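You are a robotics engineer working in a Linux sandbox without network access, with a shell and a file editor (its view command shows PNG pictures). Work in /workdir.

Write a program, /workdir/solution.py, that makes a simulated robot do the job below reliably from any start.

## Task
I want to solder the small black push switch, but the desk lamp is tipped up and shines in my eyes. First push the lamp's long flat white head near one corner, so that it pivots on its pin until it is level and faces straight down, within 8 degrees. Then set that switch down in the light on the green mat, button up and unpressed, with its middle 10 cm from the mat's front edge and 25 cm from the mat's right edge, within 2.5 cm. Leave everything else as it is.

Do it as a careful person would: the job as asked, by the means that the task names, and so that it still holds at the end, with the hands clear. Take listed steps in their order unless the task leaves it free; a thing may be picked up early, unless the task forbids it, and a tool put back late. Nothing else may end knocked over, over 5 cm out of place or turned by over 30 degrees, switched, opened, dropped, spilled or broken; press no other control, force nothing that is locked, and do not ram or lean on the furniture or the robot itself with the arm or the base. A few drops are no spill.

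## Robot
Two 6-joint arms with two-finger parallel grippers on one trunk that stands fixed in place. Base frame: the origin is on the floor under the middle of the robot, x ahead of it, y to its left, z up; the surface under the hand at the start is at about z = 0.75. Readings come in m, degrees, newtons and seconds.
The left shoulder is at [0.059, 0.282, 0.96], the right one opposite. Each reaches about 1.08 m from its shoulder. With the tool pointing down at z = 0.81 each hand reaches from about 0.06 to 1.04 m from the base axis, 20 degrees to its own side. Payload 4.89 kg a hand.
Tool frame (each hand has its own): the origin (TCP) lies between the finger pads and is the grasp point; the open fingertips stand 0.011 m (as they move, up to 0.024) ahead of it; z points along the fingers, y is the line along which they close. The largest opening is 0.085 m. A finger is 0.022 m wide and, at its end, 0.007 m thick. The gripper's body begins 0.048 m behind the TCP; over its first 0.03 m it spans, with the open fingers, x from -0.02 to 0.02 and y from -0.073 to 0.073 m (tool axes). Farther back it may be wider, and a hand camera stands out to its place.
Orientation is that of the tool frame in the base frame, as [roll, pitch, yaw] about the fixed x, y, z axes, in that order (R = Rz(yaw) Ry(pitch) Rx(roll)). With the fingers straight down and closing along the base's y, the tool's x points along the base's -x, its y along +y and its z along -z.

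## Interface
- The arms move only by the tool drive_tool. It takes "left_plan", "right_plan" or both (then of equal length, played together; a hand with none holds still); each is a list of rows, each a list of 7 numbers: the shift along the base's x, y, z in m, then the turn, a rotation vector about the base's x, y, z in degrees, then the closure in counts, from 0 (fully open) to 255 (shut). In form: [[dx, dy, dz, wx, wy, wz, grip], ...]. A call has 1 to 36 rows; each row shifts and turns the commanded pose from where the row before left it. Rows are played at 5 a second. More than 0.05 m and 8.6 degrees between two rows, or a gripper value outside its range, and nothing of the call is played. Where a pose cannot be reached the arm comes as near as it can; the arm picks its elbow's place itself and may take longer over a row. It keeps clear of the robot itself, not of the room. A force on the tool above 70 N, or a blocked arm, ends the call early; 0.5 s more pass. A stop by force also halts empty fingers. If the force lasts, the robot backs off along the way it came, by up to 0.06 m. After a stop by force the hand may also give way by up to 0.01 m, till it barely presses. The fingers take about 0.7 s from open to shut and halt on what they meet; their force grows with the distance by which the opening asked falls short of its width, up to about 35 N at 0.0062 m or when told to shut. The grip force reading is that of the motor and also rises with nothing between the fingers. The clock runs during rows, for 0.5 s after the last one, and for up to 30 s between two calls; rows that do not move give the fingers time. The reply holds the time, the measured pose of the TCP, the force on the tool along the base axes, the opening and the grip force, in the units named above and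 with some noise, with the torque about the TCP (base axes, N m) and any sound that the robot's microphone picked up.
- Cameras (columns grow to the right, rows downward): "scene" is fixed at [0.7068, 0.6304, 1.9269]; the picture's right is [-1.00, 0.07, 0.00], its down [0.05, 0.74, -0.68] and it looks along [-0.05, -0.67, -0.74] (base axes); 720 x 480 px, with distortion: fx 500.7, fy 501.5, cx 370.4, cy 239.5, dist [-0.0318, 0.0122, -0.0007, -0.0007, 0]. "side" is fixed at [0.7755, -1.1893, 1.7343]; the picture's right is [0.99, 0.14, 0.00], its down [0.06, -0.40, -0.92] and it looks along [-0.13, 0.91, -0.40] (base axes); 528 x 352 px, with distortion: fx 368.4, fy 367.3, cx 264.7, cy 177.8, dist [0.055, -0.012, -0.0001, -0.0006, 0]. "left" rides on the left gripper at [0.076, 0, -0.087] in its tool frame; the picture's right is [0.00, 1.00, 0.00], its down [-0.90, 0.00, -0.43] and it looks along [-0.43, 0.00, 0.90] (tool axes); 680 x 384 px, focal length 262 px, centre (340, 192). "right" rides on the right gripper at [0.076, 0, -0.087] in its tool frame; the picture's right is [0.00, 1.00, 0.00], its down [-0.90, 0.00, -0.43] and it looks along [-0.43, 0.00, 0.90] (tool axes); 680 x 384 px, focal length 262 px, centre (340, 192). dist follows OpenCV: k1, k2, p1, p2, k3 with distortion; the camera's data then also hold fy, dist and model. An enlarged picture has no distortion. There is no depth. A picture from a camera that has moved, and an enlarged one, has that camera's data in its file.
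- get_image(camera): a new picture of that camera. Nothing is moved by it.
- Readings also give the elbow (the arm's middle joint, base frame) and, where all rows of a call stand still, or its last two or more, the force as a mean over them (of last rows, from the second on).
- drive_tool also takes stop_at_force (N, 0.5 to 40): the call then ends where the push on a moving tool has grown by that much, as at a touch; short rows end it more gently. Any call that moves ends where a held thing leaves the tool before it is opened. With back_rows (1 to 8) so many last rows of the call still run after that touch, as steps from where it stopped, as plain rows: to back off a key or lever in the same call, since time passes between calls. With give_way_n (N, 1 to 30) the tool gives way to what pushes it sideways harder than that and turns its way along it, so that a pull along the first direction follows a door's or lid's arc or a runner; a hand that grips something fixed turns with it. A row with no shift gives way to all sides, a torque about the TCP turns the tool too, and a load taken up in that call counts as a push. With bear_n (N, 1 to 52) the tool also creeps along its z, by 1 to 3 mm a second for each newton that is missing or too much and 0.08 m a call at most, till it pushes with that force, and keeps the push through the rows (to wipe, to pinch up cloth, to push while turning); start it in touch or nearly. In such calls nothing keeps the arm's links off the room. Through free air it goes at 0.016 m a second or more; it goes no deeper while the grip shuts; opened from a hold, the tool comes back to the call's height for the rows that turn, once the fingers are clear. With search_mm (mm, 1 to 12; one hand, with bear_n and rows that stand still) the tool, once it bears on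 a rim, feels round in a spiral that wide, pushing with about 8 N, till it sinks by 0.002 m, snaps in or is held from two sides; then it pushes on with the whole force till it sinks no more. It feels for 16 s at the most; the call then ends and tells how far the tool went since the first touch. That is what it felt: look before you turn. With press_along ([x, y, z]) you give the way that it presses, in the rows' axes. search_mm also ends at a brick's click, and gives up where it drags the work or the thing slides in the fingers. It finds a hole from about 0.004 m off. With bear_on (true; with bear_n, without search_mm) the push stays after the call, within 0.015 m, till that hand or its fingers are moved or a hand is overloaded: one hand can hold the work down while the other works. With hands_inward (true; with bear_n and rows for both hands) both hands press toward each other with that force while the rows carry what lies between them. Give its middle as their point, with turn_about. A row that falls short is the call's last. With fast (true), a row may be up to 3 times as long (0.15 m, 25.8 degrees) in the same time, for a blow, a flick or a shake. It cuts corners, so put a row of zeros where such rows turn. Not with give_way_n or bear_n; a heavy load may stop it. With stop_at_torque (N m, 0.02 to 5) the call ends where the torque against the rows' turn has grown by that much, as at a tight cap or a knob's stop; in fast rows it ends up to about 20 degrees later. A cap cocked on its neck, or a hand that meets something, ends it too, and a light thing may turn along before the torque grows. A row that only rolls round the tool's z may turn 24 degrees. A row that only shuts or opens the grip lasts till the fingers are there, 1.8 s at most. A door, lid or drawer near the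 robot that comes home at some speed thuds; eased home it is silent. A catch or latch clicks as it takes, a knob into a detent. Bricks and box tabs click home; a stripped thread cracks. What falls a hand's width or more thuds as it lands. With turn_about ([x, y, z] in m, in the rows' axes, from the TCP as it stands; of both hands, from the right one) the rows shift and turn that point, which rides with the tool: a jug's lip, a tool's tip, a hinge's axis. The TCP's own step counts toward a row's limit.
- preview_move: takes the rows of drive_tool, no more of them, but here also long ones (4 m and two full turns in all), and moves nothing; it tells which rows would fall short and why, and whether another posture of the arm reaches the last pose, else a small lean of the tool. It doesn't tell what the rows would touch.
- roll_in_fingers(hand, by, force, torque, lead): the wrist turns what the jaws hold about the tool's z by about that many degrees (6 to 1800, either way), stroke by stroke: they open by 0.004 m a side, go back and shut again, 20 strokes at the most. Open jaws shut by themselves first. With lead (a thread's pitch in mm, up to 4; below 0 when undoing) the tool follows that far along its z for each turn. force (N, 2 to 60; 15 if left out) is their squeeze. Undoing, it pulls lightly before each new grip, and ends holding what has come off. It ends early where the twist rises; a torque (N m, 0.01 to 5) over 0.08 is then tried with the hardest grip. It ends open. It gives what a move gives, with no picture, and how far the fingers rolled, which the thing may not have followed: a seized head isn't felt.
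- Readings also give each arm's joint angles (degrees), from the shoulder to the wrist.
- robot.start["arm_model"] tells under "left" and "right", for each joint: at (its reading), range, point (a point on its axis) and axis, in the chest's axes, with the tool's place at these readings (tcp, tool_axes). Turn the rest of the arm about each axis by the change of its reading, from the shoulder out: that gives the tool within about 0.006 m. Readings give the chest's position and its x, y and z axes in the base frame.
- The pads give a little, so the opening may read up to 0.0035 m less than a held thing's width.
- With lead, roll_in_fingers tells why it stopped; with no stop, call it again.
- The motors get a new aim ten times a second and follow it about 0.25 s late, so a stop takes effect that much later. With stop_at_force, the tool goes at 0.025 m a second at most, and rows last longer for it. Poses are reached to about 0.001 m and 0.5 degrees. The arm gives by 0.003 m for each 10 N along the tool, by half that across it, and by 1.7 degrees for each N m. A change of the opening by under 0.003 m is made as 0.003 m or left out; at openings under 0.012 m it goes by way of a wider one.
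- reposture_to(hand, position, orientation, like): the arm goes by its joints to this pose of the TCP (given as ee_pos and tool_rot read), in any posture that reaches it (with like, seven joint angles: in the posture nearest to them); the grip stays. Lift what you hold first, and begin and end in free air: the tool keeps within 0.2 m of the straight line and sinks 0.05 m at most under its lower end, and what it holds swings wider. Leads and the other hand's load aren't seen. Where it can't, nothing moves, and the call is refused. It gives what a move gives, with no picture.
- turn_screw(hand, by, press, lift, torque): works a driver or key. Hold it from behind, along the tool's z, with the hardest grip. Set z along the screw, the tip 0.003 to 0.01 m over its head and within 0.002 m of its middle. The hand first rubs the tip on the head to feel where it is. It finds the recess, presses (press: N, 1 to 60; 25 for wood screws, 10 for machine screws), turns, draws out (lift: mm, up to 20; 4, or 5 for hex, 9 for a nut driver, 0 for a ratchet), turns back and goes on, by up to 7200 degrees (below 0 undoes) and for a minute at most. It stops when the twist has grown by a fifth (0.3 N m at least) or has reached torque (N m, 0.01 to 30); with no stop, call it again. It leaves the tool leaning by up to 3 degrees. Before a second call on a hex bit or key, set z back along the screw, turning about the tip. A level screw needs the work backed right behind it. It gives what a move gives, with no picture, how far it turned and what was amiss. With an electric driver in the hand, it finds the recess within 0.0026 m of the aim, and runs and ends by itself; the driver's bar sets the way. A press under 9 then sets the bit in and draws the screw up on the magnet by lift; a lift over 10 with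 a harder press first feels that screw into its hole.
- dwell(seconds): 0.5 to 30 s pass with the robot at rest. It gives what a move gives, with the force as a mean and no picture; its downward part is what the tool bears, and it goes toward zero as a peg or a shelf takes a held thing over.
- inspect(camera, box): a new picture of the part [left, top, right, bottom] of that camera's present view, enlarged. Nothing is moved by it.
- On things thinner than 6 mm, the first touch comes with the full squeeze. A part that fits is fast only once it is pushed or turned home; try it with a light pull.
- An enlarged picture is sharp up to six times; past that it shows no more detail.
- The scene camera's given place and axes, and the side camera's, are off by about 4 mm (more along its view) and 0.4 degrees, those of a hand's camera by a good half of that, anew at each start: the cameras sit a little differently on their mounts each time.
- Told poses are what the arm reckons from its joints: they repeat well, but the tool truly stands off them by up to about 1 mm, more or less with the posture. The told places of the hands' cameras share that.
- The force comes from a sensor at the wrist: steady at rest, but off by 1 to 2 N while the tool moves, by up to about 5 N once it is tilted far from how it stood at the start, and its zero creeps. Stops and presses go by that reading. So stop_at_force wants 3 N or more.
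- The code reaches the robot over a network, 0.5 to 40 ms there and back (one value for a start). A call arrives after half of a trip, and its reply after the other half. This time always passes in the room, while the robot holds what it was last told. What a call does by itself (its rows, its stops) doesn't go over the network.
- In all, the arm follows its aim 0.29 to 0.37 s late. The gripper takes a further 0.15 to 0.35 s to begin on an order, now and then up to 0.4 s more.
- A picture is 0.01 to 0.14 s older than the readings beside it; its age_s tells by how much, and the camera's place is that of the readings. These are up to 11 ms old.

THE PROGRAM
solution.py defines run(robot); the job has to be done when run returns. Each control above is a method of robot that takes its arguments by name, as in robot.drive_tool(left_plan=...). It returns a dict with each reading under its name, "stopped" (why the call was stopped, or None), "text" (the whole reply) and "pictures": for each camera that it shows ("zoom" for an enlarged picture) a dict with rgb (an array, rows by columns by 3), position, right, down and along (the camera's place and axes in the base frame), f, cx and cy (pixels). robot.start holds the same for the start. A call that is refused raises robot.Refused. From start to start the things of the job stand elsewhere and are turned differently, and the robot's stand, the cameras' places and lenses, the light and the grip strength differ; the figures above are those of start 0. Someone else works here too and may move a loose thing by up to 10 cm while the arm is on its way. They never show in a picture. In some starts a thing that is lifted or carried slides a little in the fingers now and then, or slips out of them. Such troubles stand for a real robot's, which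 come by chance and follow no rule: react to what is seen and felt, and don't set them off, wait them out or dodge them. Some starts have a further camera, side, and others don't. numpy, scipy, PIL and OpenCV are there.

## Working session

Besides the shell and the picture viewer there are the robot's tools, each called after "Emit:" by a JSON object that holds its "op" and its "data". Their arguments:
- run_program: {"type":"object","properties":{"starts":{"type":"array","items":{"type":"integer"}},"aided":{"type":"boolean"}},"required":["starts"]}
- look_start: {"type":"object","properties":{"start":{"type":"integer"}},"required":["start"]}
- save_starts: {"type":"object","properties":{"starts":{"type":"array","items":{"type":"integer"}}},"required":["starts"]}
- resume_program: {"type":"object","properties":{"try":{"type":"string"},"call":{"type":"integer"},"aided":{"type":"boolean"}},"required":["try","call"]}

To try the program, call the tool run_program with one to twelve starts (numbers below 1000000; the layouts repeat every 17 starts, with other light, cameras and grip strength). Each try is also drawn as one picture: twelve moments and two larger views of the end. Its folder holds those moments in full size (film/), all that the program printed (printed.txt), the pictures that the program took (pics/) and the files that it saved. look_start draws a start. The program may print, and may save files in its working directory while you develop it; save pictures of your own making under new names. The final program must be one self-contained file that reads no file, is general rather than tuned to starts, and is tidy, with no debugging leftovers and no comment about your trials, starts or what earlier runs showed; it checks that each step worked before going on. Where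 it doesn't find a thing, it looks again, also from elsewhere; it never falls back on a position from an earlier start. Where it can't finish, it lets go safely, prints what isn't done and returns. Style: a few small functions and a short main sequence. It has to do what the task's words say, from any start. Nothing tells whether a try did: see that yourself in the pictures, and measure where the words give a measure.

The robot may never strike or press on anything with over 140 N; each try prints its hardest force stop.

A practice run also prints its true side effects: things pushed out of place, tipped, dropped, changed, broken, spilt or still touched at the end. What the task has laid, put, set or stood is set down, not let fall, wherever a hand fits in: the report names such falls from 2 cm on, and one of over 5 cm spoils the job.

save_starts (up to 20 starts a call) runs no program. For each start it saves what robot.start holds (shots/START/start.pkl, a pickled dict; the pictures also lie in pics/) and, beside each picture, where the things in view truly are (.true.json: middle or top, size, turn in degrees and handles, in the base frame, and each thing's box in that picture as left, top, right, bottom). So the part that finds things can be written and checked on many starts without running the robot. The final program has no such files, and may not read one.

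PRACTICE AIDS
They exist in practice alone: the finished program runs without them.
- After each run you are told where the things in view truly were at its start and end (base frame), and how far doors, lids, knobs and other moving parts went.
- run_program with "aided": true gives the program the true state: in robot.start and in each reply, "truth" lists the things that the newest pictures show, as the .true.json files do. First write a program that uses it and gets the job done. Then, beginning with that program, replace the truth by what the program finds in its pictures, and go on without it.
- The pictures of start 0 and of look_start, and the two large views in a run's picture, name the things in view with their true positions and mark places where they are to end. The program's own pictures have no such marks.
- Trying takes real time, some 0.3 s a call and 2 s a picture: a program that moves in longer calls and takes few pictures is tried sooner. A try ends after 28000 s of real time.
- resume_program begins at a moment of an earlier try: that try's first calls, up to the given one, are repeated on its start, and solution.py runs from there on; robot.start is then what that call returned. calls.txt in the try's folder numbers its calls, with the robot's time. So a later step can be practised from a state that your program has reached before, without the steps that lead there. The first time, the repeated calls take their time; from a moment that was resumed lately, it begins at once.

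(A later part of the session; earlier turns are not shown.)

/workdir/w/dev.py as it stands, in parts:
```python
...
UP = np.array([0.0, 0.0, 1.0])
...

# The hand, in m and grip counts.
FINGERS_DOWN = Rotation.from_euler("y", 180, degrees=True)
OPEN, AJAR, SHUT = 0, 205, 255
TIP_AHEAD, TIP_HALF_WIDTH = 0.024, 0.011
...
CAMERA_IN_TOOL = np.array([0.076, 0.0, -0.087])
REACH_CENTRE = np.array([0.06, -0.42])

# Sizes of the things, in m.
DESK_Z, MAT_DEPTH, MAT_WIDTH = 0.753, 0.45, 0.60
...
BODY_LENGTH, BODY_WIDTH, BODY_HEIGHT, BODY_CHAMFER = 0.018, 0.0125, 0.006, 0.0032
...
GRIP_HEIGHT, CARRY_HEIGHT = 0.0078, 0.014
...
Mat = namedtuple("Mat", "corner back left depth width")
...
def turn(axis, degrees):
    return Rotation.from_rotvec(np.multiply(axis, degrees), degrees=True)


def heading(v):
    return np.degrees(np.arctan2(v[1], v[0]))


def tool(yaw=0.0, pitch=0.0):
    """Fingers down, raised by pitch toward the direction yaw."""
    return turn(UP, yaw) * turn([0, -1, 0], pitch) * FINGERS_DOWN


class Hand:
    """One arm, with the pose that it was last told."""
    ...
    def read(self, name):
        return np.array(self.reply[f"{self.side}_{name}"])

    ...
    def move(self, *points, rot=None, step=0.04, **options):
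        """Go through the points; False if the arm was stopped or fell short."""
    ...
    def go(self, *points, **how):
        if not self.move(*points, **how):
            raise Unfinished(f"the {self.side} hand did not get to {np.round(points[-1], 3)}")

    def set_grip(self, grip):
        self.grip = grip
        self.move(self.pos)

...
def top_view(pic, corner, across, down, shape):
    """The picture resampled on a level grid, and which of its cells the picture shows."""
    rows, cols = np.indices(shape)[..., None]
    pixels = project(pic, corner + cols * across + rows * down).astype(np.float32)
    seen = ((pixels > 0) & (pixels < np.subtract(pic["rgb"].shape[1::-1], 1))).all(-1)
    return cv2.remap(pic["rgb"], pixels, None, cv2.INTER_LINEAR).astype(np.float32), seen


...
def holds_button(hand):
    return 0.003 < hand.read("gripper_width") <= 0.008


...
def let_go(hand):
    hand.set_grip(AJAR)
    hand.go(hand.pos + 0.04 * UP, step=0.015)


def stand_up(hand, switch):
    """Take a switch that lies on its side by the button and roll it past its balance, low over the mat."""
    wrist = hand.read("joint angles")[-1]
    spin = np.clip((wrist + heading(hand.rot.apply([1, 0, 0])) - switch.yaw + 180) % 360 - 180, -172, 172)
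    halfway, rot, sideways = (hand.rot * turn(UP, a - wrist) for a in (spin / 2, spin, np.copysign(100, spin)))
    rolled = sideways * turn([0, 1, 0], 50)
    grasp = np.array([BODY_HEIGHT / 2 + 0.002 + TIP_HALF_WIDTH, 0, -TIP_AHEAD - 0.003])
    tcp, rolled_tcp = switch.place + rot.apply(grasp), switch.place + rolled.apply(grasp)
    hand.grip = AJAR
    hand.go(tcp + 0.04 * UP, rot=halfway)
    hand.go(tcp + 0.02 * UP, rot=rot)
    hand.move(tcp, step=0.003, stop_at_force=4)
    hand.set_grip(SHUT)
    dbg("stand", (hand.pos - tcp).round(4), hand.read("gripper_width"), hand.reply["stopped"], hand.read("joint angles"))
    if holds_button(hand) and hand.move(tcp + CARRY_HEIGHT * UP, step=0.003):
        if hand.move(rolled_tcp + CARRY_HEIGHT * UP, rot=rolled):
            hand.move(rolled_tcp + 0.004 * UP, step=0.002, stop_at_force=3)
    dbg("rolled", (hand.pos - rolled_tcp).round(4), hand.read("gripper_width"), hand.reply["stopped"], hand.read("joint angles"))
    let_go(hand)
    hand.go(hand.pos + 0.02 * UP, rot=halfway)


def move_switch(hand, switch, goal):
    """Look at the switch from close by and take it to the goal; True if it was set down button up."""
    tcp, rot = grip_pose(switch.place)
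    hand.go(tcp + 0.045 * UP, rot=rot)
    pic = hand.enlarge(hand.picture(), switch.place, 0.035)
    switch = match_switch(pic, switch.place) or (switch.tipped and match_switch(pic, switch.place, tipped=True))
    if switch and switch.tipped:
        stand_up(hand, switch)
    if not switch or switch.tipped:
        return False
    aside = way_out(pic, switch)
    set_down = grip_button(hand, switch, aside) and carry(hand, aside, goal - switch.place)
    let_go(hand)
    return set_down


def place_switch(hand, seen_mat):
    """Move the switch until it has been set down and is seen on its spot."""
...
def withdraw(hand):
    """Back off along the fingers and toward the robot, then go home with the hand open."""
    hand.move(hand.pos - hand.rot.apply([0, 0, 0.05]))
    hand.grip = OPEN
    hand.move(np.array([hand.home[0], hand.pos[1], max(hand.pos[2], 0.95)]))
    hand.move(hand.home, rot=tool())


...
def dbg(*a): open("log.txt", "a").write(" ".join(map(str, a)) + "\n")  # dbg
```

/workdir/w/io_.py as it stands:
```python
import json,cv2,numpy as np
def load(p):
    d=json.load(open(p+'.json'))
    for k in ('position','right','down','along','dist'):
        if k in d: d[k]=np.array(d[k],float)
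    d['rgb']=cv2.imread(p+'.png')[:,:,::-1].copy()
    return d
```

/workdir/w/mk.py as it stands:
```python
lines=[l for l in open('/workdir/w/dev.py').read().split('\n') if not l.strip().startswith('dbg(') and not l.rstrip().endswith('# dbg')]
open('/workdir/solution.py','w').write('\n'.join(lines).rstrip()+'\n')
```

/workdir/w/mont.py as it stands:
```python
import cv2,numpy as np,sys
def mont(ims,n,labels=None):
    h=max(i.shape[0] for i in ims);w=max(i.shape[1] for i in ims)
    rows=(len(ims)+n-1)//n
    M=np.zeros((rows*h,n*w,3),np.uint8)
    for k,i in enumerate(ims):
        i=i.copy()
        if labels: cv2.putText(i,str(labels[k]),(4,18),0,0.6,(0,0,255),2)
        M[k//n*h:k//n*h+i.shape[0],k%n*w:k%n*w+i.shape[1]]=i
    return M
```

```bash
cd /workdir && for d in runs/034_*; do echo $d $(grep -h "^away\|^there\|^grip\|^wide" $d/log.txt | cut -c1-50 | tr '\n' ' '); done; python3 - <<'E'
import cv2,sys,glob,json
sys.path.insert(0,'w')
from mont import mont
fs=[]
for r in sorted(glob.glob('runs/034_*')):
    z=[f for f in sorted(glob.glob(r+'/pics/*zoom.png')) if json.load(open(f[:-3]+'json'))['position'][2]<0.895]
    fs.append(z[0])
cv2.imwrite('w/m.png',mont([cv2.resize(cv2.imread(f)[:,148:532],(300,300)) for f in fs],4,[f[-21:-18] for f in fs]))
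E
```

```text
runs/034_start316 away [ 34.4 -30.6] there 0.13 grip [-0.0003 0.0001 -0.0003] 0.0057 None
runs/034_start333 away [ 33. -30.6] there 0.15 grip [-0. 0. 0.0001] 0.0057 None
runs/034_start340 away [-83.7 -64.4] there 0.1 grip [-0.0004 -0.0001 -0.0006] 0.0056 None
runs/034_start344 away [58.8 -9.5] there 0.12 grip [-0. 0.0002 -0.0003] 0.0057 None
runs/034_start349 away [-42.6 -44.4] there 0.1 grip [-0.0001 0.001 -0.0002] 0.006 None away [0. 0.] there 0.19 grip [-0.0002 0.0002 -0.0004] 0.0056 None away [0. 0.] there 0.18 grip [ 0. -0.0006 -0.0002] 0.0056 None
runs/034_start350 away [ 34.3 -28.4] there 0.15 grip [-0.0006 0.0004 -0.0005] 0.0055 None
runs/034_start357 away [-90.6 -63.7] there 0.09 grip [ 0.0001 -0.0002 -0.0011] 0.0056 None away [-46. -25.2] there 0.27 grip [-0.0001 -0.0005 -0.0008] 0.0056 None away [-10.8 -1.7] there 0.24 grip [-0.0004 -0. -0.0006] 0.0056 None
runs/034_start367 away [ 32.2 -28.6] there 0.13 grip [ 0. 0.0001 -0.0002] 0.0056 None
runs/034_start384 away [ 33.8 -30.1] there 0.15 grip [ 0.0005 -0. -0.0005] 0.0056 None
runs/034_start401 away [ 29.3 -25.8] there 0.15 grip [-0.0003 -0.0007 -0.0002] 0.0055 None
runs/034_start418 away [ 33.5 -32. ] there 0.18 grip [ 0.0005 0. -0.0004] 0.0056 None
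runs/034_start435 away [ 30.1 -27.4] there 0.17 grip [ 0.0002 0. -0.001 ] 0.0056 None
```

View /workdir/w/m.png

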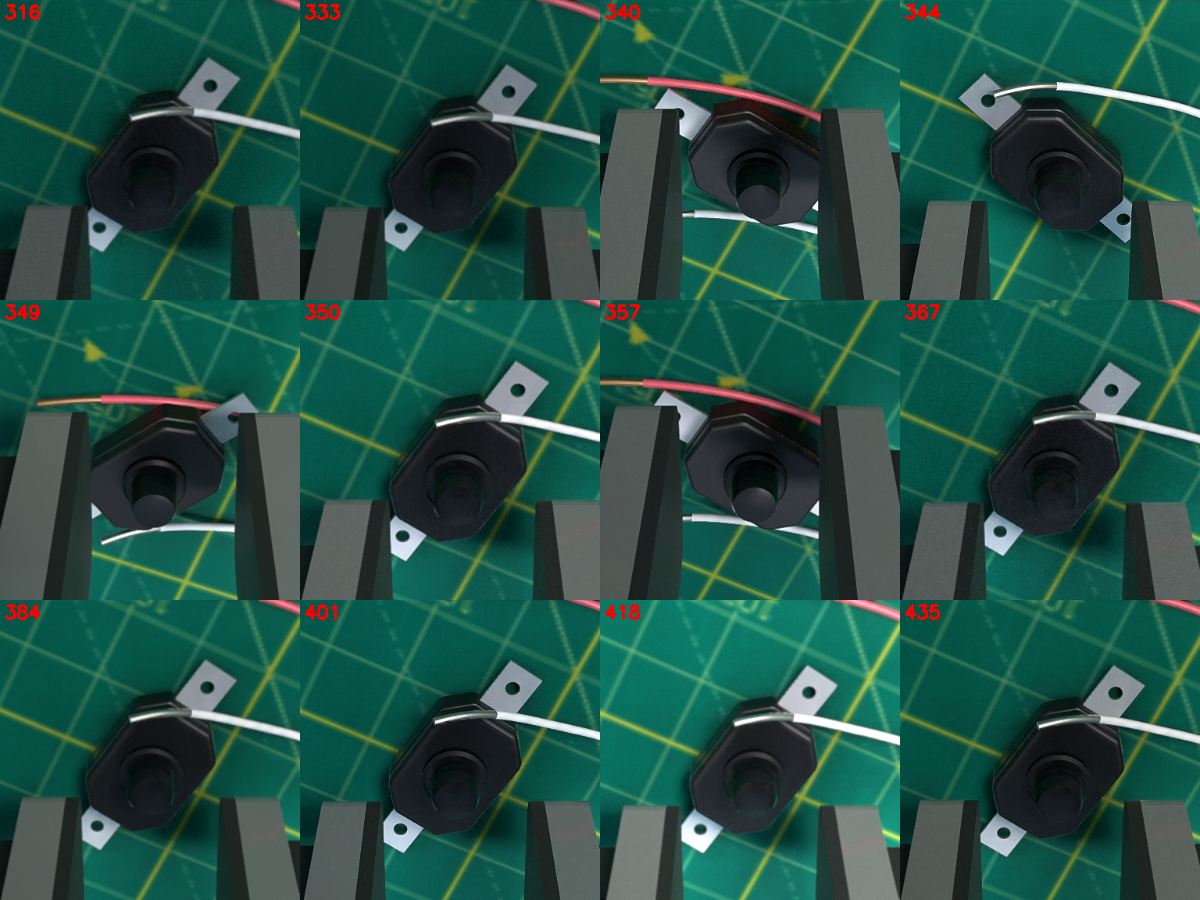

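```bash
cd /workdir && cat > w/ledmove.py <<'E'
import cv2,sys,glob,json,numpy as np
sys.path.insert(0,'w')
import dev
from io_ import load
from mont import mont
ims=[];lab=[]
for r in sorted(glob.glob(f'runs/{sys.argv[1]}_*')):
    fs=[f[:-4] for f in sorted(glob.glob(r+'/pics/*right.png')) if 1.02<json.load(open(f[:-3]+'json'))['position'][2]<1.05]
    a,b=load(fs[0]),load(fs[-1])
    c=np.array([a['position'][0]+0.13,a['position'][1]-0.06,0.755])
    t=[dev.top_view(p,c,np.array([0,0.0005,0]),np.array([0.0005,0,0]),(220,260))[0] for p in (a,b)]
    ims.append(np.uint8(np.clip(np.dstack([t[1][...,0],t[1][...,0],t[0][...,0]])*1.4,0,255)));lab.append(r[-3:])
cv2.imwrite('w/m.png',mont(ims,4,lab))
E
python3 w/ledmove.py 034
```

```text
(no output)
```

View /workdir/w/m.png

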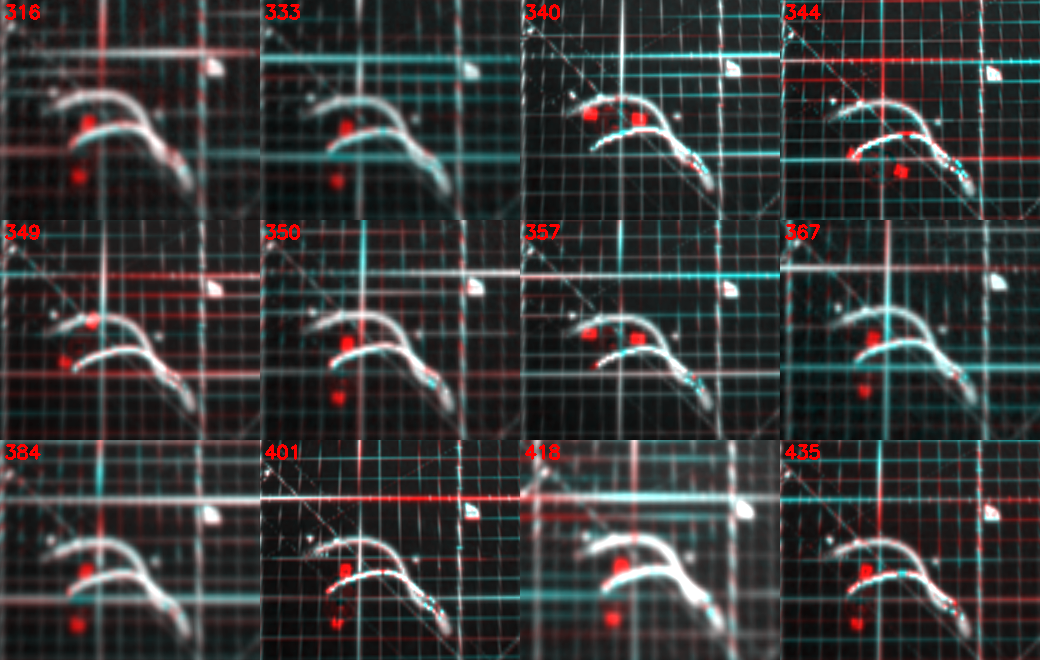

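```bash
cd /workdir && grep -h "switch False" runs/03[0-4]*/log.txt | awk '$NF>0.42 && $NF<0.68' | sort -k7 | awk '{print $NF}' | sort -n | uniq -c | awk '{printf "%s:%s ", $2,$1}'; echo
python3 - <<'E'
s=open('/workdir/w/dev.py').read()
old=s[s.index('def stand_up'):s.index('def move_switch')]
new='''def stand_up(hand, switch):
    """Pinch the button of a switch that lies on its side and roll it past its balance, low over the mat."""
    wrist = hand.read("joint angles")[-1]
    spin = (wrist + heading(hand.rot.apply([1, 0, 0])) - switch.yaw + 180) % 360 - 180
    spin = np.clip(spin, -WRIST_RANGE, WRIST_RANGE)
    halfway, rot, sideways = (hand.rot * turn(UP, a - wrist) for a in (spin / 2, spin, np.copysign(100, spin)))
    rolled = sideways * turn([0, 1, 0], 50)
    grasp = np.array([BODY_HEIGHT / 2 + 0.002 + TIP_HALF_WIDTH, 0, -TIP_AHEAD - 0.003])
    tcp, rolled_tcp = switch.place + rot.apply(grasp), switch.place + rolled.apply(grasp)
    hand.grip = AJAR
    hand.go(tcp + 0.04 * UP, rot=halfway)
    hand.go(tcp + 0.02 * UP, rot=rot)
    hand.move(tcp, step=0.003, stop_at_force=4)
    hand.set_grip(SHUT)
    dbg("stand", (hand.pos - tcp).round(4), hand.read("gripper_width"), hand.reply["stopped"], hand.read("joint angles"))
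    lifted = holds_button(hand) and hand.move(tcp + CARRY_HEIGHT * UP, step=0.003)
    if lifted and hand.move(rolled_tcp + CARRY_HEIGHT * UP, rot=rolled):
        hand.move(rolled_tcp + 0.004 * UP, step=0.002, stop_at_force=3)
    dbg("rolled", (hand.pos - rolled_tcp).round(4), hand.read("gripper_width"), hand.reply["stopped"], hand.read("joint angles"))
    let_go(hand)
    hand.go(hand.pos + 0.02 * UP, rot=halfway)


'''
s=s.replace(old,new)
s=s.replace('''# The hand, in m and grip counts.''','''# The hand, in m, degrees and grip counts.''')
s=s.replace('''REACH_CENTRE = np.array([0.06, -0.42])
''','''REACH_CENTRE = np.array([0.06, -0.42])
WRIST_RANGE = 172
''')
open('/workdir/w/dev.py','w').write(s)
E
python3 w/mk.py; awk 'length>120' solution.py; grep -n "dbg\|open(" solution.py; sed -n 1,50p solution.py; sed -n '/seeing the switch/,$p' solution.py
```

```text
0.43:1 0.47:1 0.48:2 0.63:1 0.65:1 0.67:1 
"""Level the desk lamp's head with a fingertip, then set the push switch on its spot on the mat."""
from collections import namedtuple
from itertools import product

import cv2
import numpy as np
from scipy import ndimage
from scipy.optimize import least_squares
from scipy.spatial.transform import Rotation

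UP = np.array([0.0, 0.0, 1.0])
FROM_FRONT, FROM_RIGHT = 0.10, 0.25

# The hand, in m, degrees and grip counts.
FINGERS_DOWN = Rotation.from_euler("y", 180, degrees=True)
OPEN, AJAR, SHUT = 0, 205, 255
TIP_AHEAD, TIP_HALF_WIDTH = 0.024, 0.011
TIP_OUTLINE = np.array([0.009, 0.0, TIP_AHEAD])
CAMERA_IN_TOOL = np.array([0.076, 0.0, -0.087])
REACH_CENTRE = np.array([0.06, -0.42])
WRIST_RANGE = 172

# Sizes of the things, in m.
DESK_Z, MAT_DEPTH, MAT_WIDTH = 0.753, 0.45, 0.60
HEAD_WIDTH, HEAD_THICK, HEAD_ROUND = 0.070, 0.019, 0.005
BODY_LENGTH, BODY_WIDTH, BODY_HEIGHT, BODY_CHAMFER = 0.018, 0.0125, 0.006, 0.0032
BUTTON_RADIUS, BUTTON_TOP = 0.0028, 0.0123
TAB_END, TAB_WIDTH, TAB_HEIGHT = 0.0157, 0.005, 0.0023

# How they are handled, in m.
LEVER = 0.024  # from the head's pin to where it is pushed
GRIP_HEIGHT, CARRY_HEIGHT = 0.0078, 0.014
RELEASE_HEIGHT = BUTTON_TOP - GRIP_HEIGHT  # no lower, so that a switch that has slid down is not pressed

# The top view in which the switch is matched: cell size in m, cells across, least scores.
CELL, FIELD = 0.0003, 231
MATCH_UPRIGHT, MATCH_TIPPED = 0.55, 0.48

Mat = namedtuple("Mat", "corner back left depth width")
Head = namedtuple("Head", "end along back tilt")
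Switch = namedtuple("Switch", "place yaw tipped")


class Unfinished(Exception):
    """A step could not be done."""


# ---------------------------------------------------------------- the hand and its camera

def unit(v):
# ---------------------------------------------------------------- seeing the switch

def colourless(rgb):
    """1 on black, grey and white, 0 on the mat, in shade too."""
    r, g, b = np.moveaxis(rgb + 10, -1, 0)
    return np.clip((r / g - 0.6) / 0.2, 0, 1) * (r < 1.3 * g) * (b > 0.65 * np.maximum(r, g))


def brightness(rgb):
    """0 up to the mat's own brightness, 1 on what is much lighter."""
    return np.clip((rgb.mean(-1) / (np.median(rgb[..., 1]) + 1) - 0.8) / 0.4, 0, 1)


def surroundings(pic, place):
    """The top view round a place on the mat, at the height of the switch's tabs."""
    corner = place + [-CELL * (FIELD // 2), -CELL * (FIELD // 2), TAB_HEIGHT]
    return top_view(pic, corner, np.array([CELL, 0, 0]), np.array([0, CELL, 0]), (FIELD, FIELD))[0]


def switch_parts():
    """Corner points of the convex parts: the two tabs, then the body and the button."""
    a, b, c = BODY_LENGTH / 2, BODY_WIDTH / 2, BODY_CHAMFER
    tabs = [[(s * x, t * TAB_WIDTH / 2, TAB_HEIGHT) for x in (a, TAB_END) for t in (1, -1)] for s in (1, -1)]
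    body = [(s * x, t * y, z) for s in (1, -1) for t in (1, -1)
            for x, y in ((a, b - c), (a - c, b)) for z in (0, BODY_HEIGHT)]
    button = [(BUTTON_RADIUS * np.cos(t), BUTTON_RADIUS * np.sin(t), z)
              for t in np.arange(12) * np.pi / 6 for z in (BODY_HEIGHT, BUTTON_TOP)]
    return [np.array(part) for part in (*tabs, body, button)]


def draw_switch(pic, switch, size):
    """How the switch would show in the top view round it: 1 on its tabs, 2 on its black parts."""
    sight = switch.place - pic["position"]
    drawing = np.zeros((size, size), np.uint8)
    for part, label in zip(switch_parts(), (1, 1, 2, 2)):
        if switch.tipped:  # on its long side, the button toward yaw
            part = part[:, [2, 0, 1]] + [-BODY_HEIGHT / 2, 0, BODY_WIDTH / 2]
        points = turn(UP, switch.yaw).apply(part)
        flat = points[:, :2] - np.outer(points[:, 2] - TAB_HEIGHT, sight[:2] / sight[2])
        cv2.fillConvexPoly(drawing, cv2.convexHull(np.int32(16 * (flat / CELL + size // 2))), label, shift=4)
    return drawing


def match_switch(pic, near, tipped=False):
    """The switch within 15 mm of near, where its drawing agrees best with the picture, or None."""
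    rgb, size, found = surroundings(pic, near), 131, []
    plain = colourless(rgb)
    if tipped:  # its broad faces then mirror the green mat, darkly
        plain[rgb[..., 1] < 0.32 * np.median(rgb[..., 1])] = 1
    plain = cv2.medianBlur(np.float32(plain), 5)
    shown = np.float32(np.dstack([plain, plain * brightness(rgb)]))
    for yaw in range(0, 360 if tipped else 180, 4):
        drawing = draw_switch(pic, Switch(near, yaw, tipped), size)
        grown = cv2.dilate(drawing, cv2.getStructuringElement(cv2.MORPH_ELLIPSE, (17, 17)))
        tabs, black, rim = (part / part.sum() for part in (drawing == 1, drawing == 2, (grown > 0) & (drawing == 0)))
        weights = np.float32(np.dstack([0.6 * black + 0.2 * tabs - 0.7 * rim, 0.2 * tabs - 0.5 * black]))
        _, score, _, at = cv2.minMaxLoc(cv2.matchTemplate(shown, weights, cv2.TM_CCORR))
        found.append((score, yaw, at))
    score, yaw, at = max(found)
    place = near + CELL * np.append(np.add(at, size // 2 - FIELD // 2), 0)
    return Switch(place, yaw, tipped) if score > (MATCH_TIPPED if tipped else MATCH_UPRIGHT) else None


def dark_spots(pic, mat):
    """Places on the mat where the picture shows something black of about the switch's size."""
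    cell = 0.001
    rgb, seen = top_view(pic, on_mat(mat, 0, 0, TAB_HEIGHT), cell * mat.left, cell * mat.back,
                         (int(mat.depth / cell), int(mat.width / cell)))
    dark = np.ones(seen.shape, np.float32)
    dark[seen] = colourless(rgb[seen]) * (1 - brightness(rgb[seen]))
    spot = cv2.blur(dark, (11, 11)) - cv2.blur(dark, (35, 35), borderType=cv2.BORDER_REPLICATE)
    peaks = np.argwhere((spot == ndimage.maximum_filter(spot, 25)) & (spot > 0.25) & seen)
    return [on_mat(mat, *(cell * peak)) for peak in sorted(peaks, key=lambda peak: -spot[tuple(peak)])[:4]]


def find_switch(hand, mat):
    """Look the mat over from one place after another, for the switch standing and then for it on its side."""
    hand.grip = OPEN
    views = (0.05, 0.25, 15), (0.0, 0.30, 0), (0.1, 0.15, 20), (0.1, 0.36, 20)
    for tipped, (from_front, from_right, pitch) in product((False, True), views):
        pic = hand.look_from(on_mat(mat, from_front, from_right, 0.28), tool(heading(mat.back), pitch))
        for spot in dark_spots(pic, mat):
            switch = match_switch(hand.enlarge(pic, spot, 0.035), spot, tipped)
            if switch:
                return switch
    raise Unfinished("the switch was not found")


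def still_there(pic, switch):
    """True if the switch still hides the mat where it was seen."""
    black = draw_switch(pic, switch, FIELD) == 2
    return is_green(surroundings(pic, switch.place))[black].mean() < 0.5


def way_out(pic, switch):
    """A short level shift that draws the switch away from a white lead that curls up beside or over it."""
    rgb = surroundings(pic, switch.place)
    gap = CELL * ndimage.distance_transform_edt(draw_switch(pic, switch, FIELD) == 0)
    lead = (colourless(rgb) * brightness(rgb) > 0.6) & (gap > 0.0015)
    away = np.exp(-gap[lead] / 0.004) @ unit(FIELD // 2 - np.argwhere(lead)[:, ::-1])
    return 0.02 * np.append(away, 0) / max(np.linalg.norm(away), 8)


# ---------------------------------------------------------------- moving the switch

def is_bare(pic, spot):
    """True if nothing wider than the printed lines lies on the mat within 18 mm of the spot."""
    return not ndimage.minimum_filter(~is_green(surroundings(pic, spot)), 15)[55:-55, 55:-55].any()


def true_up_camera(hand, pic):
    """Learn the camera's offset on its mount from where the shut fingertips show before the mat."""
    tip = hand.read("ee_pos") + hand.rot.apply(TIP_OUTLINE)
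    zoom = hand.enlarge(pic, tip, 0.018)
    solid = cv2.morphologyEx(np.uint8(~is_green(cv2.blur(zoom["rgb"], (3, 3)))), cv2.MORPH_OPEN, np.ones((21, 21)))
    labels = cv2.connectedComponents(solid)[1]
    fingers = labels == np.bincount(labels[-1], solid[-1]).argmax()
    top = np.argmax(fingers.sum(1) > 0.006 * zoom["f"] / np.linalg.norm(tip - zoom["position"]))
    ray = rays(zoom, [np.nonzero(fingers[top + 3:top + 13])[1].mean(), top])[0]
    error = zoom["position"] + ray * ((tip - zoom["position"]) @ ray) - tip
    if np.linalg.norm(error) < 0.01:
        hand.camera_error += hand.rot.inv().apply(error)


def feel_mat(hand, mat):
    """The mat with its height as the shut fingertips feel it at a bare spot."""
    hand.grip = SHUT
    for from_front, from_right in ((0.10, 0.25), (0.05, 0.30), (0.16, 0.20), (0.16, 0.12)):
        spot = on_mat(mat, from_front, from_right)
        hand.go(spot + 0.09 * UP, rot=tool())
        pic = hand.picture()
        if is_bare(pic, spot):
            true_up_camera(hand, pic)
            hand.go(spot + (TIP_AHEAD + 0.012) * UP, step=0.02)
            hand.move(spot + (TIP_AHEAD - 0.012) * UP, step=0.001, stop_at_force=4)
            touched, height = hand.reply["stopped"], hand.pos[2] - TIP_AHEAD
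            hand.go(spot + 0.09 * UP)
            if touched:
                return mat._replace(corner=np.append(mat.corner[:2], height))
    raise Unfinished("the mat could not be felt at a bare spot")


def grip_pose(place, aside=np.zeros(3)):
    """The TCP's place and turn for holding the button: the pads set off toward aside; far out the hand leans."""
    out = np.append(place[:2] - REACH_CENTRE, 0)
    lean = np.interp(np.linalg.norm(out), [0.90, 1.02, 1.06], [0, 26, 37])
    toward_edge = np.interp(lean, [0, 5, 25], [0.007 * np.sign(aside @ out), 0.007, 0.0085])
    rot = tool(heading(out), lean)
    return place + GRIP_HEIGHT * UP - rot.apply([toward_edge, 0, TIP_AHEAD]), rot


def holds_button(hand):
    return 0.003 < hand.read("gripper_width") <= 0.008


def grip_button(hand, switch, aside):
    """Pinch the button from the sides, above the body and the leads; True if it is between the fingers."""
    tcp, rot = grip_pose(switch.place, aside)
    hand.set_grip(AJAR)
    hand.go(tcp + 0.009 * UP, rot=rot, step=0.015)
    if not still_there(hand.enlarge(hand.picture(), switch.place, 0.02), switch):
        return False
    hand.move(tcp, step=0.003, stop_at_force=4)
    hand.set_grip(SHUT)
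    for _ in range(3):
        if hand.read("gripper_width") > 0.008:  # caught the body, which a lead may prop up
            hand.set_grip(AJAR)
            hand.go(hand.pos + 0.001 * UP)
            hand.set_grip(SHUT)
    return holds_button(hand)


def carry(hand, aside, shift):
    """Draw the switch aside, carry it low by shift and lower it; True if it stayed in the fingers."""
    start = hand.pos
    if hand.move(start + 0.002 * UP, start + aside + CARRY_HEIGHT * UP, step=0.003) and holds_button(hand):
        hand.move(start + shift + CARRY_HEIGHT * UP, step=0.012)
    if holds_button(hand):
        hand.move(np.append(hand.pos[:2], start[2] + RELEASE_HEIGHT), step=0.002, stop_at_force=3)
    return holds_button(hand)


def let_go(hand):
    hand.set_grip(AJAR)
    hand.go(hand.pos + 0.04 * UP, step=0.015)


def stand_up(hand, switch):
    """Pinch the button of a switch that lies on its side and roll it past its balance, low over the mat."""
    wrist = hand.read("joint angles")[-1]
    spin = (wrist + heading(hand.rot.apply([1, 0, 0])) - switch.yaw + 180) % 360 - 180
    spin = np.clip(spin, -WRIST_RANGE, WRIST_RANGE)
    halfway, rot, sideways = (hand.rot * turn(UP, a - wrist) for a in (spin / 2, spin, np.copysign(100, spin)))
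    rolled = sideways * turn([0, 1, 0], 50)
    grasp = np.array([BODY_HEIGHT / 2 + 0.002 + TIP_HALF_WIDTH, 0, -TIP_AHEAD - 0.003])
    tcp, rolled_tcp = switch.place + rot.apply(grasp), switch.place + rolled.apply(grasp)
    hand.grip = AJAR
    hand.go(tcp + 0.04 * UP, rot=halfway)
    hand.go(tcp + 0.02 * UP, rot=rot)
    hand.move(tcp, step=0.003, stop_at_force=4)
    hand.set_grip(SHUT)
    lifted = holds_button(hand) and hand.move(tcp + CARRY_HEIGHT * UP, step=0.003)
    if lifted and hand.move(rolled_tcp + CARRY_HEIGHT * UP, rot=rolled):
        hand.move(rolled_tcp + 0.004 * UP, step=0.002, stop_at_force=3)
    let_go(hand)
    hand.go(hand.pos + 0.02 * UP, rot=halfway)


def move_switch(hand, switch, goal):
    """Look at the switch from close by and take it to the goal; True if it was set down button up."""
    tcp, rot = grip_pose(switch.place)
    hand.go(tcp + 0.045 * UP, rot=rot)
    pic = hand.enlarge(hand.picture(), switch.place, 0.035)
    switch = match_switch(pic, switch.place) or (switch.tipped and match_switch(pic, switch.place, tipped=True))
    if switch and switch.tipped:
        stand_up(hand, switch)
    if not switch or switch.tipped:
        return False
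    aside = way_out(pic, switch)
    set_down = grip_button(hand, switch, aside) and carry(hand, aside, goal - switch.place)
    let_go(hand)
    return set_down


def place_switch(hand, seen_mat):
    """Move the switch until it has been set down and is seen on its spot."""
    for _ in range(4):
        mat = feel_mat(hand, seen_mat)
        goal = on_mat(mat, FROM_FRONT, FROM_RIGHT)
        switch = find_switch(hand, mat)
        for _ in range(3):
            set_down = move_switch(hand, switch, goal)
            switch = find_switch(hand, mat)
            off = np.linalg.norm(switch.place - goal)
            if set_down and not switch.tipped and off < 0.012:
                print(f"switch set down {1000 * off:.0f} mm from its spot")
                return
    raise Unfinished("the switch kept slipping or moving away")


# ---------------------------------------------------------------- the job

def withdraw(hand):
    """Back off along the fingers and toward the robot, then go home with the hand open."""
    hand.move(hand.pos - hand.rot.apply([0, 0, 0.05]))
    hand.grip = OPEN
    hand.move(np.array([hand.home[0], hand.pos[1], max(hand.pos[2], 0.95)]))
    hand.move(hand.home, rot=tool())


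def run(robot):
    hand = Hand(robot, "right")
    left_to_do = "the lamp is not level and the switch is not placed"
    try:
        mat = find_mat(hand)
        level_lamp(hand, mat)
        left_to_do = "the switch is not placed"
        place_switch(hand, mat)
    except (Unfinished, robot.Refused) as why:
        print(f"Not done: {left_to_do}: {why}")
    withdraw(hand)
```

```bash
cd /workdir && cat > w/tip2_tail.py <<'E'

def dbg(*a):
    if a[0] in ("stand", "rolled") or (a[0] == "switch" and a[-1] > 0.45): print(*a)


def run(robot):
    hand = Hand(robot, "right")
    mat = Mat(np.array([0.644, -0.25, 0.753]), np.array([1., 0, 0]), np.array([0, 1., 0]), 0.45, 0.6)
    place = np.array([0.8607, -0.021, 0.7528])
    grasp = np.array([-(BODY_HEIGHT / 2 + 0.002 + TIP_HALF_WIDTH), 0, -TIP_AHEAD - 0.003])
    hand.grip = AJAR
    tcp = place + tool(84).apply(grasp)
    hand.go(tcp + 0.03 * UP, rot=tool(84))
    hand.move(tcp, step=0.003, stop_at_force=4)
    hand.set_grip(SHUT)
    hand.move(tcp + 0.014 * UP, step=0.003)
    rot = tool(TARGET, 5)
    hand.move(np.array([0.895, -0.045, 0.7528]) + rot.apply(grasp) + 0.014 * UP, rot=rot, step=0.012)
    print(holds_button(hand))
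    hand.move(hand.pos - 0.012 * UP, step=0.003, stop_at_force=3)
    let_go(hand)
    place_switch(hand, mat)
    withdraw(hand)


TARGET = 15
E
cat w/dev.py w/tip2_tail.py > solution.py
```

```text
(no output)
```

Emit:
{"op": "resume_program", "data": {"try": "025_start313", "call": 45}}

```text
start 313: the program ran to its end; ended at 202 s after 133 calls; force stops 0; side effects: none; picture: runs/035_start313/film.png
truly, at the start (base frame, m): lamp head middle [0.911, 0.155, 1.337], turned to -38.0 degrees (shut -40.0, open 40.0); push switch middle [0.88, -0.011, 0.757], turned 163.0 degrees; craft mat top [0.791, 0.05, 0.753], turned -90.0 degrees
truly, at the end (base frame, m): lamp head middle [0.91, 0.155, 1.337], turned to -1.0 degrees (shut -40.0, open 40.0); push switch middle [0.744, 0.0, 0.756], turned 27.0 degrees; craft mat top [0.791, 0.05, 0.753], turned -90.0 degrees; push switch button middle [0.744, 0.0, 0.762], slid to -0.0 (shut 0.0, open 0.002); glued pencil middle [0.831, 0.098, 0.762], turned 9.0 degrees; wire middle [0.88, -0.005, 0.754]; wire middle [0.836, 0.12, 0.772]; craft mat middle [0.866, 0.05, 0.751], turned -90.0 degrees; taped battery middle [0.844, 0.118, 0.762], turned -81.0 degrees; glued pencil middle [0.827, 0.133, 0.762], turned 9.0 degrees; tape strip middle [0.699, -0.097, 0.754], its own corners [[0.68, -0.087, 0.754], [0.679, -0.106, 0.754], [0.718, -0.107, 0.758], [0.719, -0.088, 0.758]], 100% lying open; battery clip middle [0.871, 0.122, 0.762], turned -81.0 degrees; tape strip middle [0.701, -0.13, 0.754], its own corners [[0.681, -0.121, 0.754], [0.681, -0.14, 0.754], [0.72, -0.139, 0.758], [0.72, -0.12, 0.758]], 100% lying open; release card middle [0.701, -0.13, 0.753], turned -87.0 degrees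; tape strip middle [0.703, -0.163, 0.754], its own corners [[0.682, -0.156, 0.754], [0.684, -0.174, 0.754], [0.723, -0.17, 0.758], [0.721, -0.152, 0.758]], 100% lying open; pencil middle [0.79, -0.195, 0.756], turned -2.0 degrees
truly, parts that move: lamp head turns from -40 (shut) to 40 (open) degrees: -38 at the start, -38 to -1 on the way, -1 at the end; push switch button slides from 0 (shut) to 2 (open) mm: -0 at the start, -0 to -0 on the way, -0 at the end
True
switch False [0.8405 0.1945 0.7528] 68 0.46
switch True [ 0.8939 -0.045   0.7528] 8 0.6
switch True [ 0.8942 -0.0438  0.7528] 8 0.68
stand [0. 0. 0.] 0.0057 None [  15.5   77.9    0.    16.8   97.6   89.6 -172.2]
rolled [0.    0.    0.004] 0.0057 None [ 28.1  83.9   0.   15.6 100.2 140.  -86.7]
switch False [ 0.8909 -0.0413  0.7528] 20 0.82
  again
switch False [ 0.8918 -0.0404  0.7528] 20 0.87
switch False [ 0.8947 -0.0437  0.7528] 24 0.79
  again
switch False [ 0.8953 -0.0431  0.7528] 24 0.86
switch False [ 0.8626 -0.0384  0.7528] 24 0.82
  again
switch False [ 0.8624 -0.038   0.753 ] 24 0.82
switch False [ 0.8633 -0.0374  0.753 ] 24 0.87
switch False [ 0.8065 -0.0275  0.753 ] 28 0.84
  again
switch False [ 0.8074 -0.0275  0.753 ] 28 0.85
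switch False [0.7425 0.0012 0.753 ] 28 0.85
switch set down 2 mm from its spot
```

```bash
cd /workdir && sed -i 's/^TARGET = 15/TARGET = 24/' solution.py
```

```text
(no output)
```

Emit:
{"op": "resume_program", "data": {"try": "025_start313", "call": 45}}

```text
start 313: the program ran to its end; ended at 144 s after 75 calls; force stops 0; side effects: none; picture: runs/036_start313/film.png
truly, at the start (base frame, m): lamp head middle [0.911, 0.155, 1.337], turned to -38.0 degrees (shut -40.0, open 40.0); push switch middle [0.88, -0.011, 0.757], turned 163.0 degrees; craft mat top [0.791, 0.05, 0.753], turned -90.0 degrees
truly, at the end (base frame, m): lamp head middle [0.91, 0.155, 1.337], turned to -1.0 degrees (shut -40.0, open 40.0); push switch middle [0.744, 0.0, 0.756], turned 132.0 degrees; craft mat top [0.791, 0.05, 0.753], turned -90.0 degrees; push switch button middle [0.744, 0.0, 0.762], slid to -0.0 (shut 0.0, open 0.002); glued pencil middle [0.831, 0.098, 0.762], turned 9.0 degrees; wire middle [0.88, -0.005, 0.754]; wire middle [0.836, 0.12, 0.772]; craft mat middle [0.866, 0.05, 0.751], turned -90.0 degrees; wire middle [0.891, -0.001, 0.755]; taped battery middle [0.844, 0.118, 0.762], turned -81.0 degrees; glued pencil middle [0.827, 0.133, 0.762], turned 9.0 degrees; tape strip middle [0.699, -0.097, 0.754], its own corners [[0.68, -0.087, 0.754], [0.679, -0.106, 0.754], [0.718, -0.107, 0.758], [0.719, -0.088, 0.758]], 100% lying open; battery clip middle [0.871, 0.122, 0.762], turned -81.0 degrees; tape strip middle [0.701, -0.13, 0.754], its own corners [[0.681, -0.121, 0.754], [0.681, -0.14, 0.754], [0.72, -0.139, 0.758], [0.72, -0.12, 0.758]], 100% lying open; release card middle [0.701, -0.13, 0.753], turned -87.0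 degrees; tape strip middle [0.703, -0.163, 0.754], its own corners [[0.682, -0.156, 0.754], [0.684, -0.174, 0.754], [0.723, -0.17, 0.758], [0.721, -0.152, 0.758]], 100% lying open
truly, parts that move: lamp head turns from -40 (shut) to 40 (open) degrees: -38 at the start, -38 to -1 on the way, -1 at the end; push switch button slides from 0 (shut) to 2 (open) mm: -0 at the start, -0 to -0 on the way, -0 at the end
True
switch False [0.8389 0.1936 0.7528] 68 0.46
switch True [ 0.8929 -0.0459  0.7528] 24 0.61
switch True [ 0.8935 -0.045   0.7528] 24 0.71
stand [0. 0. 0.] 0.0061 None [ 15.8  77.9   0.   16.7  97.6  89.6 171.7]
rolled [0.0142 0.0162 0.0118] 0.0 stopped in row 5 (right hand): the held thing left the tool; the commanded pose is now the measured one [ 15.8  77.5   0.   15.6  96.1  89.6 171.7]
switch False [ 0.8953 -0.0456  0.7528] 128 0.8
  again
switch False [ 0.8959 -0.045   0.7528] 128 0.86
switch False [ 7.428e-01 -1.000e-04  7.528e-01] 132 0.86
switch set down 1 mm from its spot
```

```bash
cd /workdir && python3 w/mk.py && grep -c "dbg" solution.py; md5sum solution.py; cp solution.py w/final_candidate.py
```

```text
0
cdb1e4f88c3f7b2ee47ca43b7224c3da  solution.py
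```

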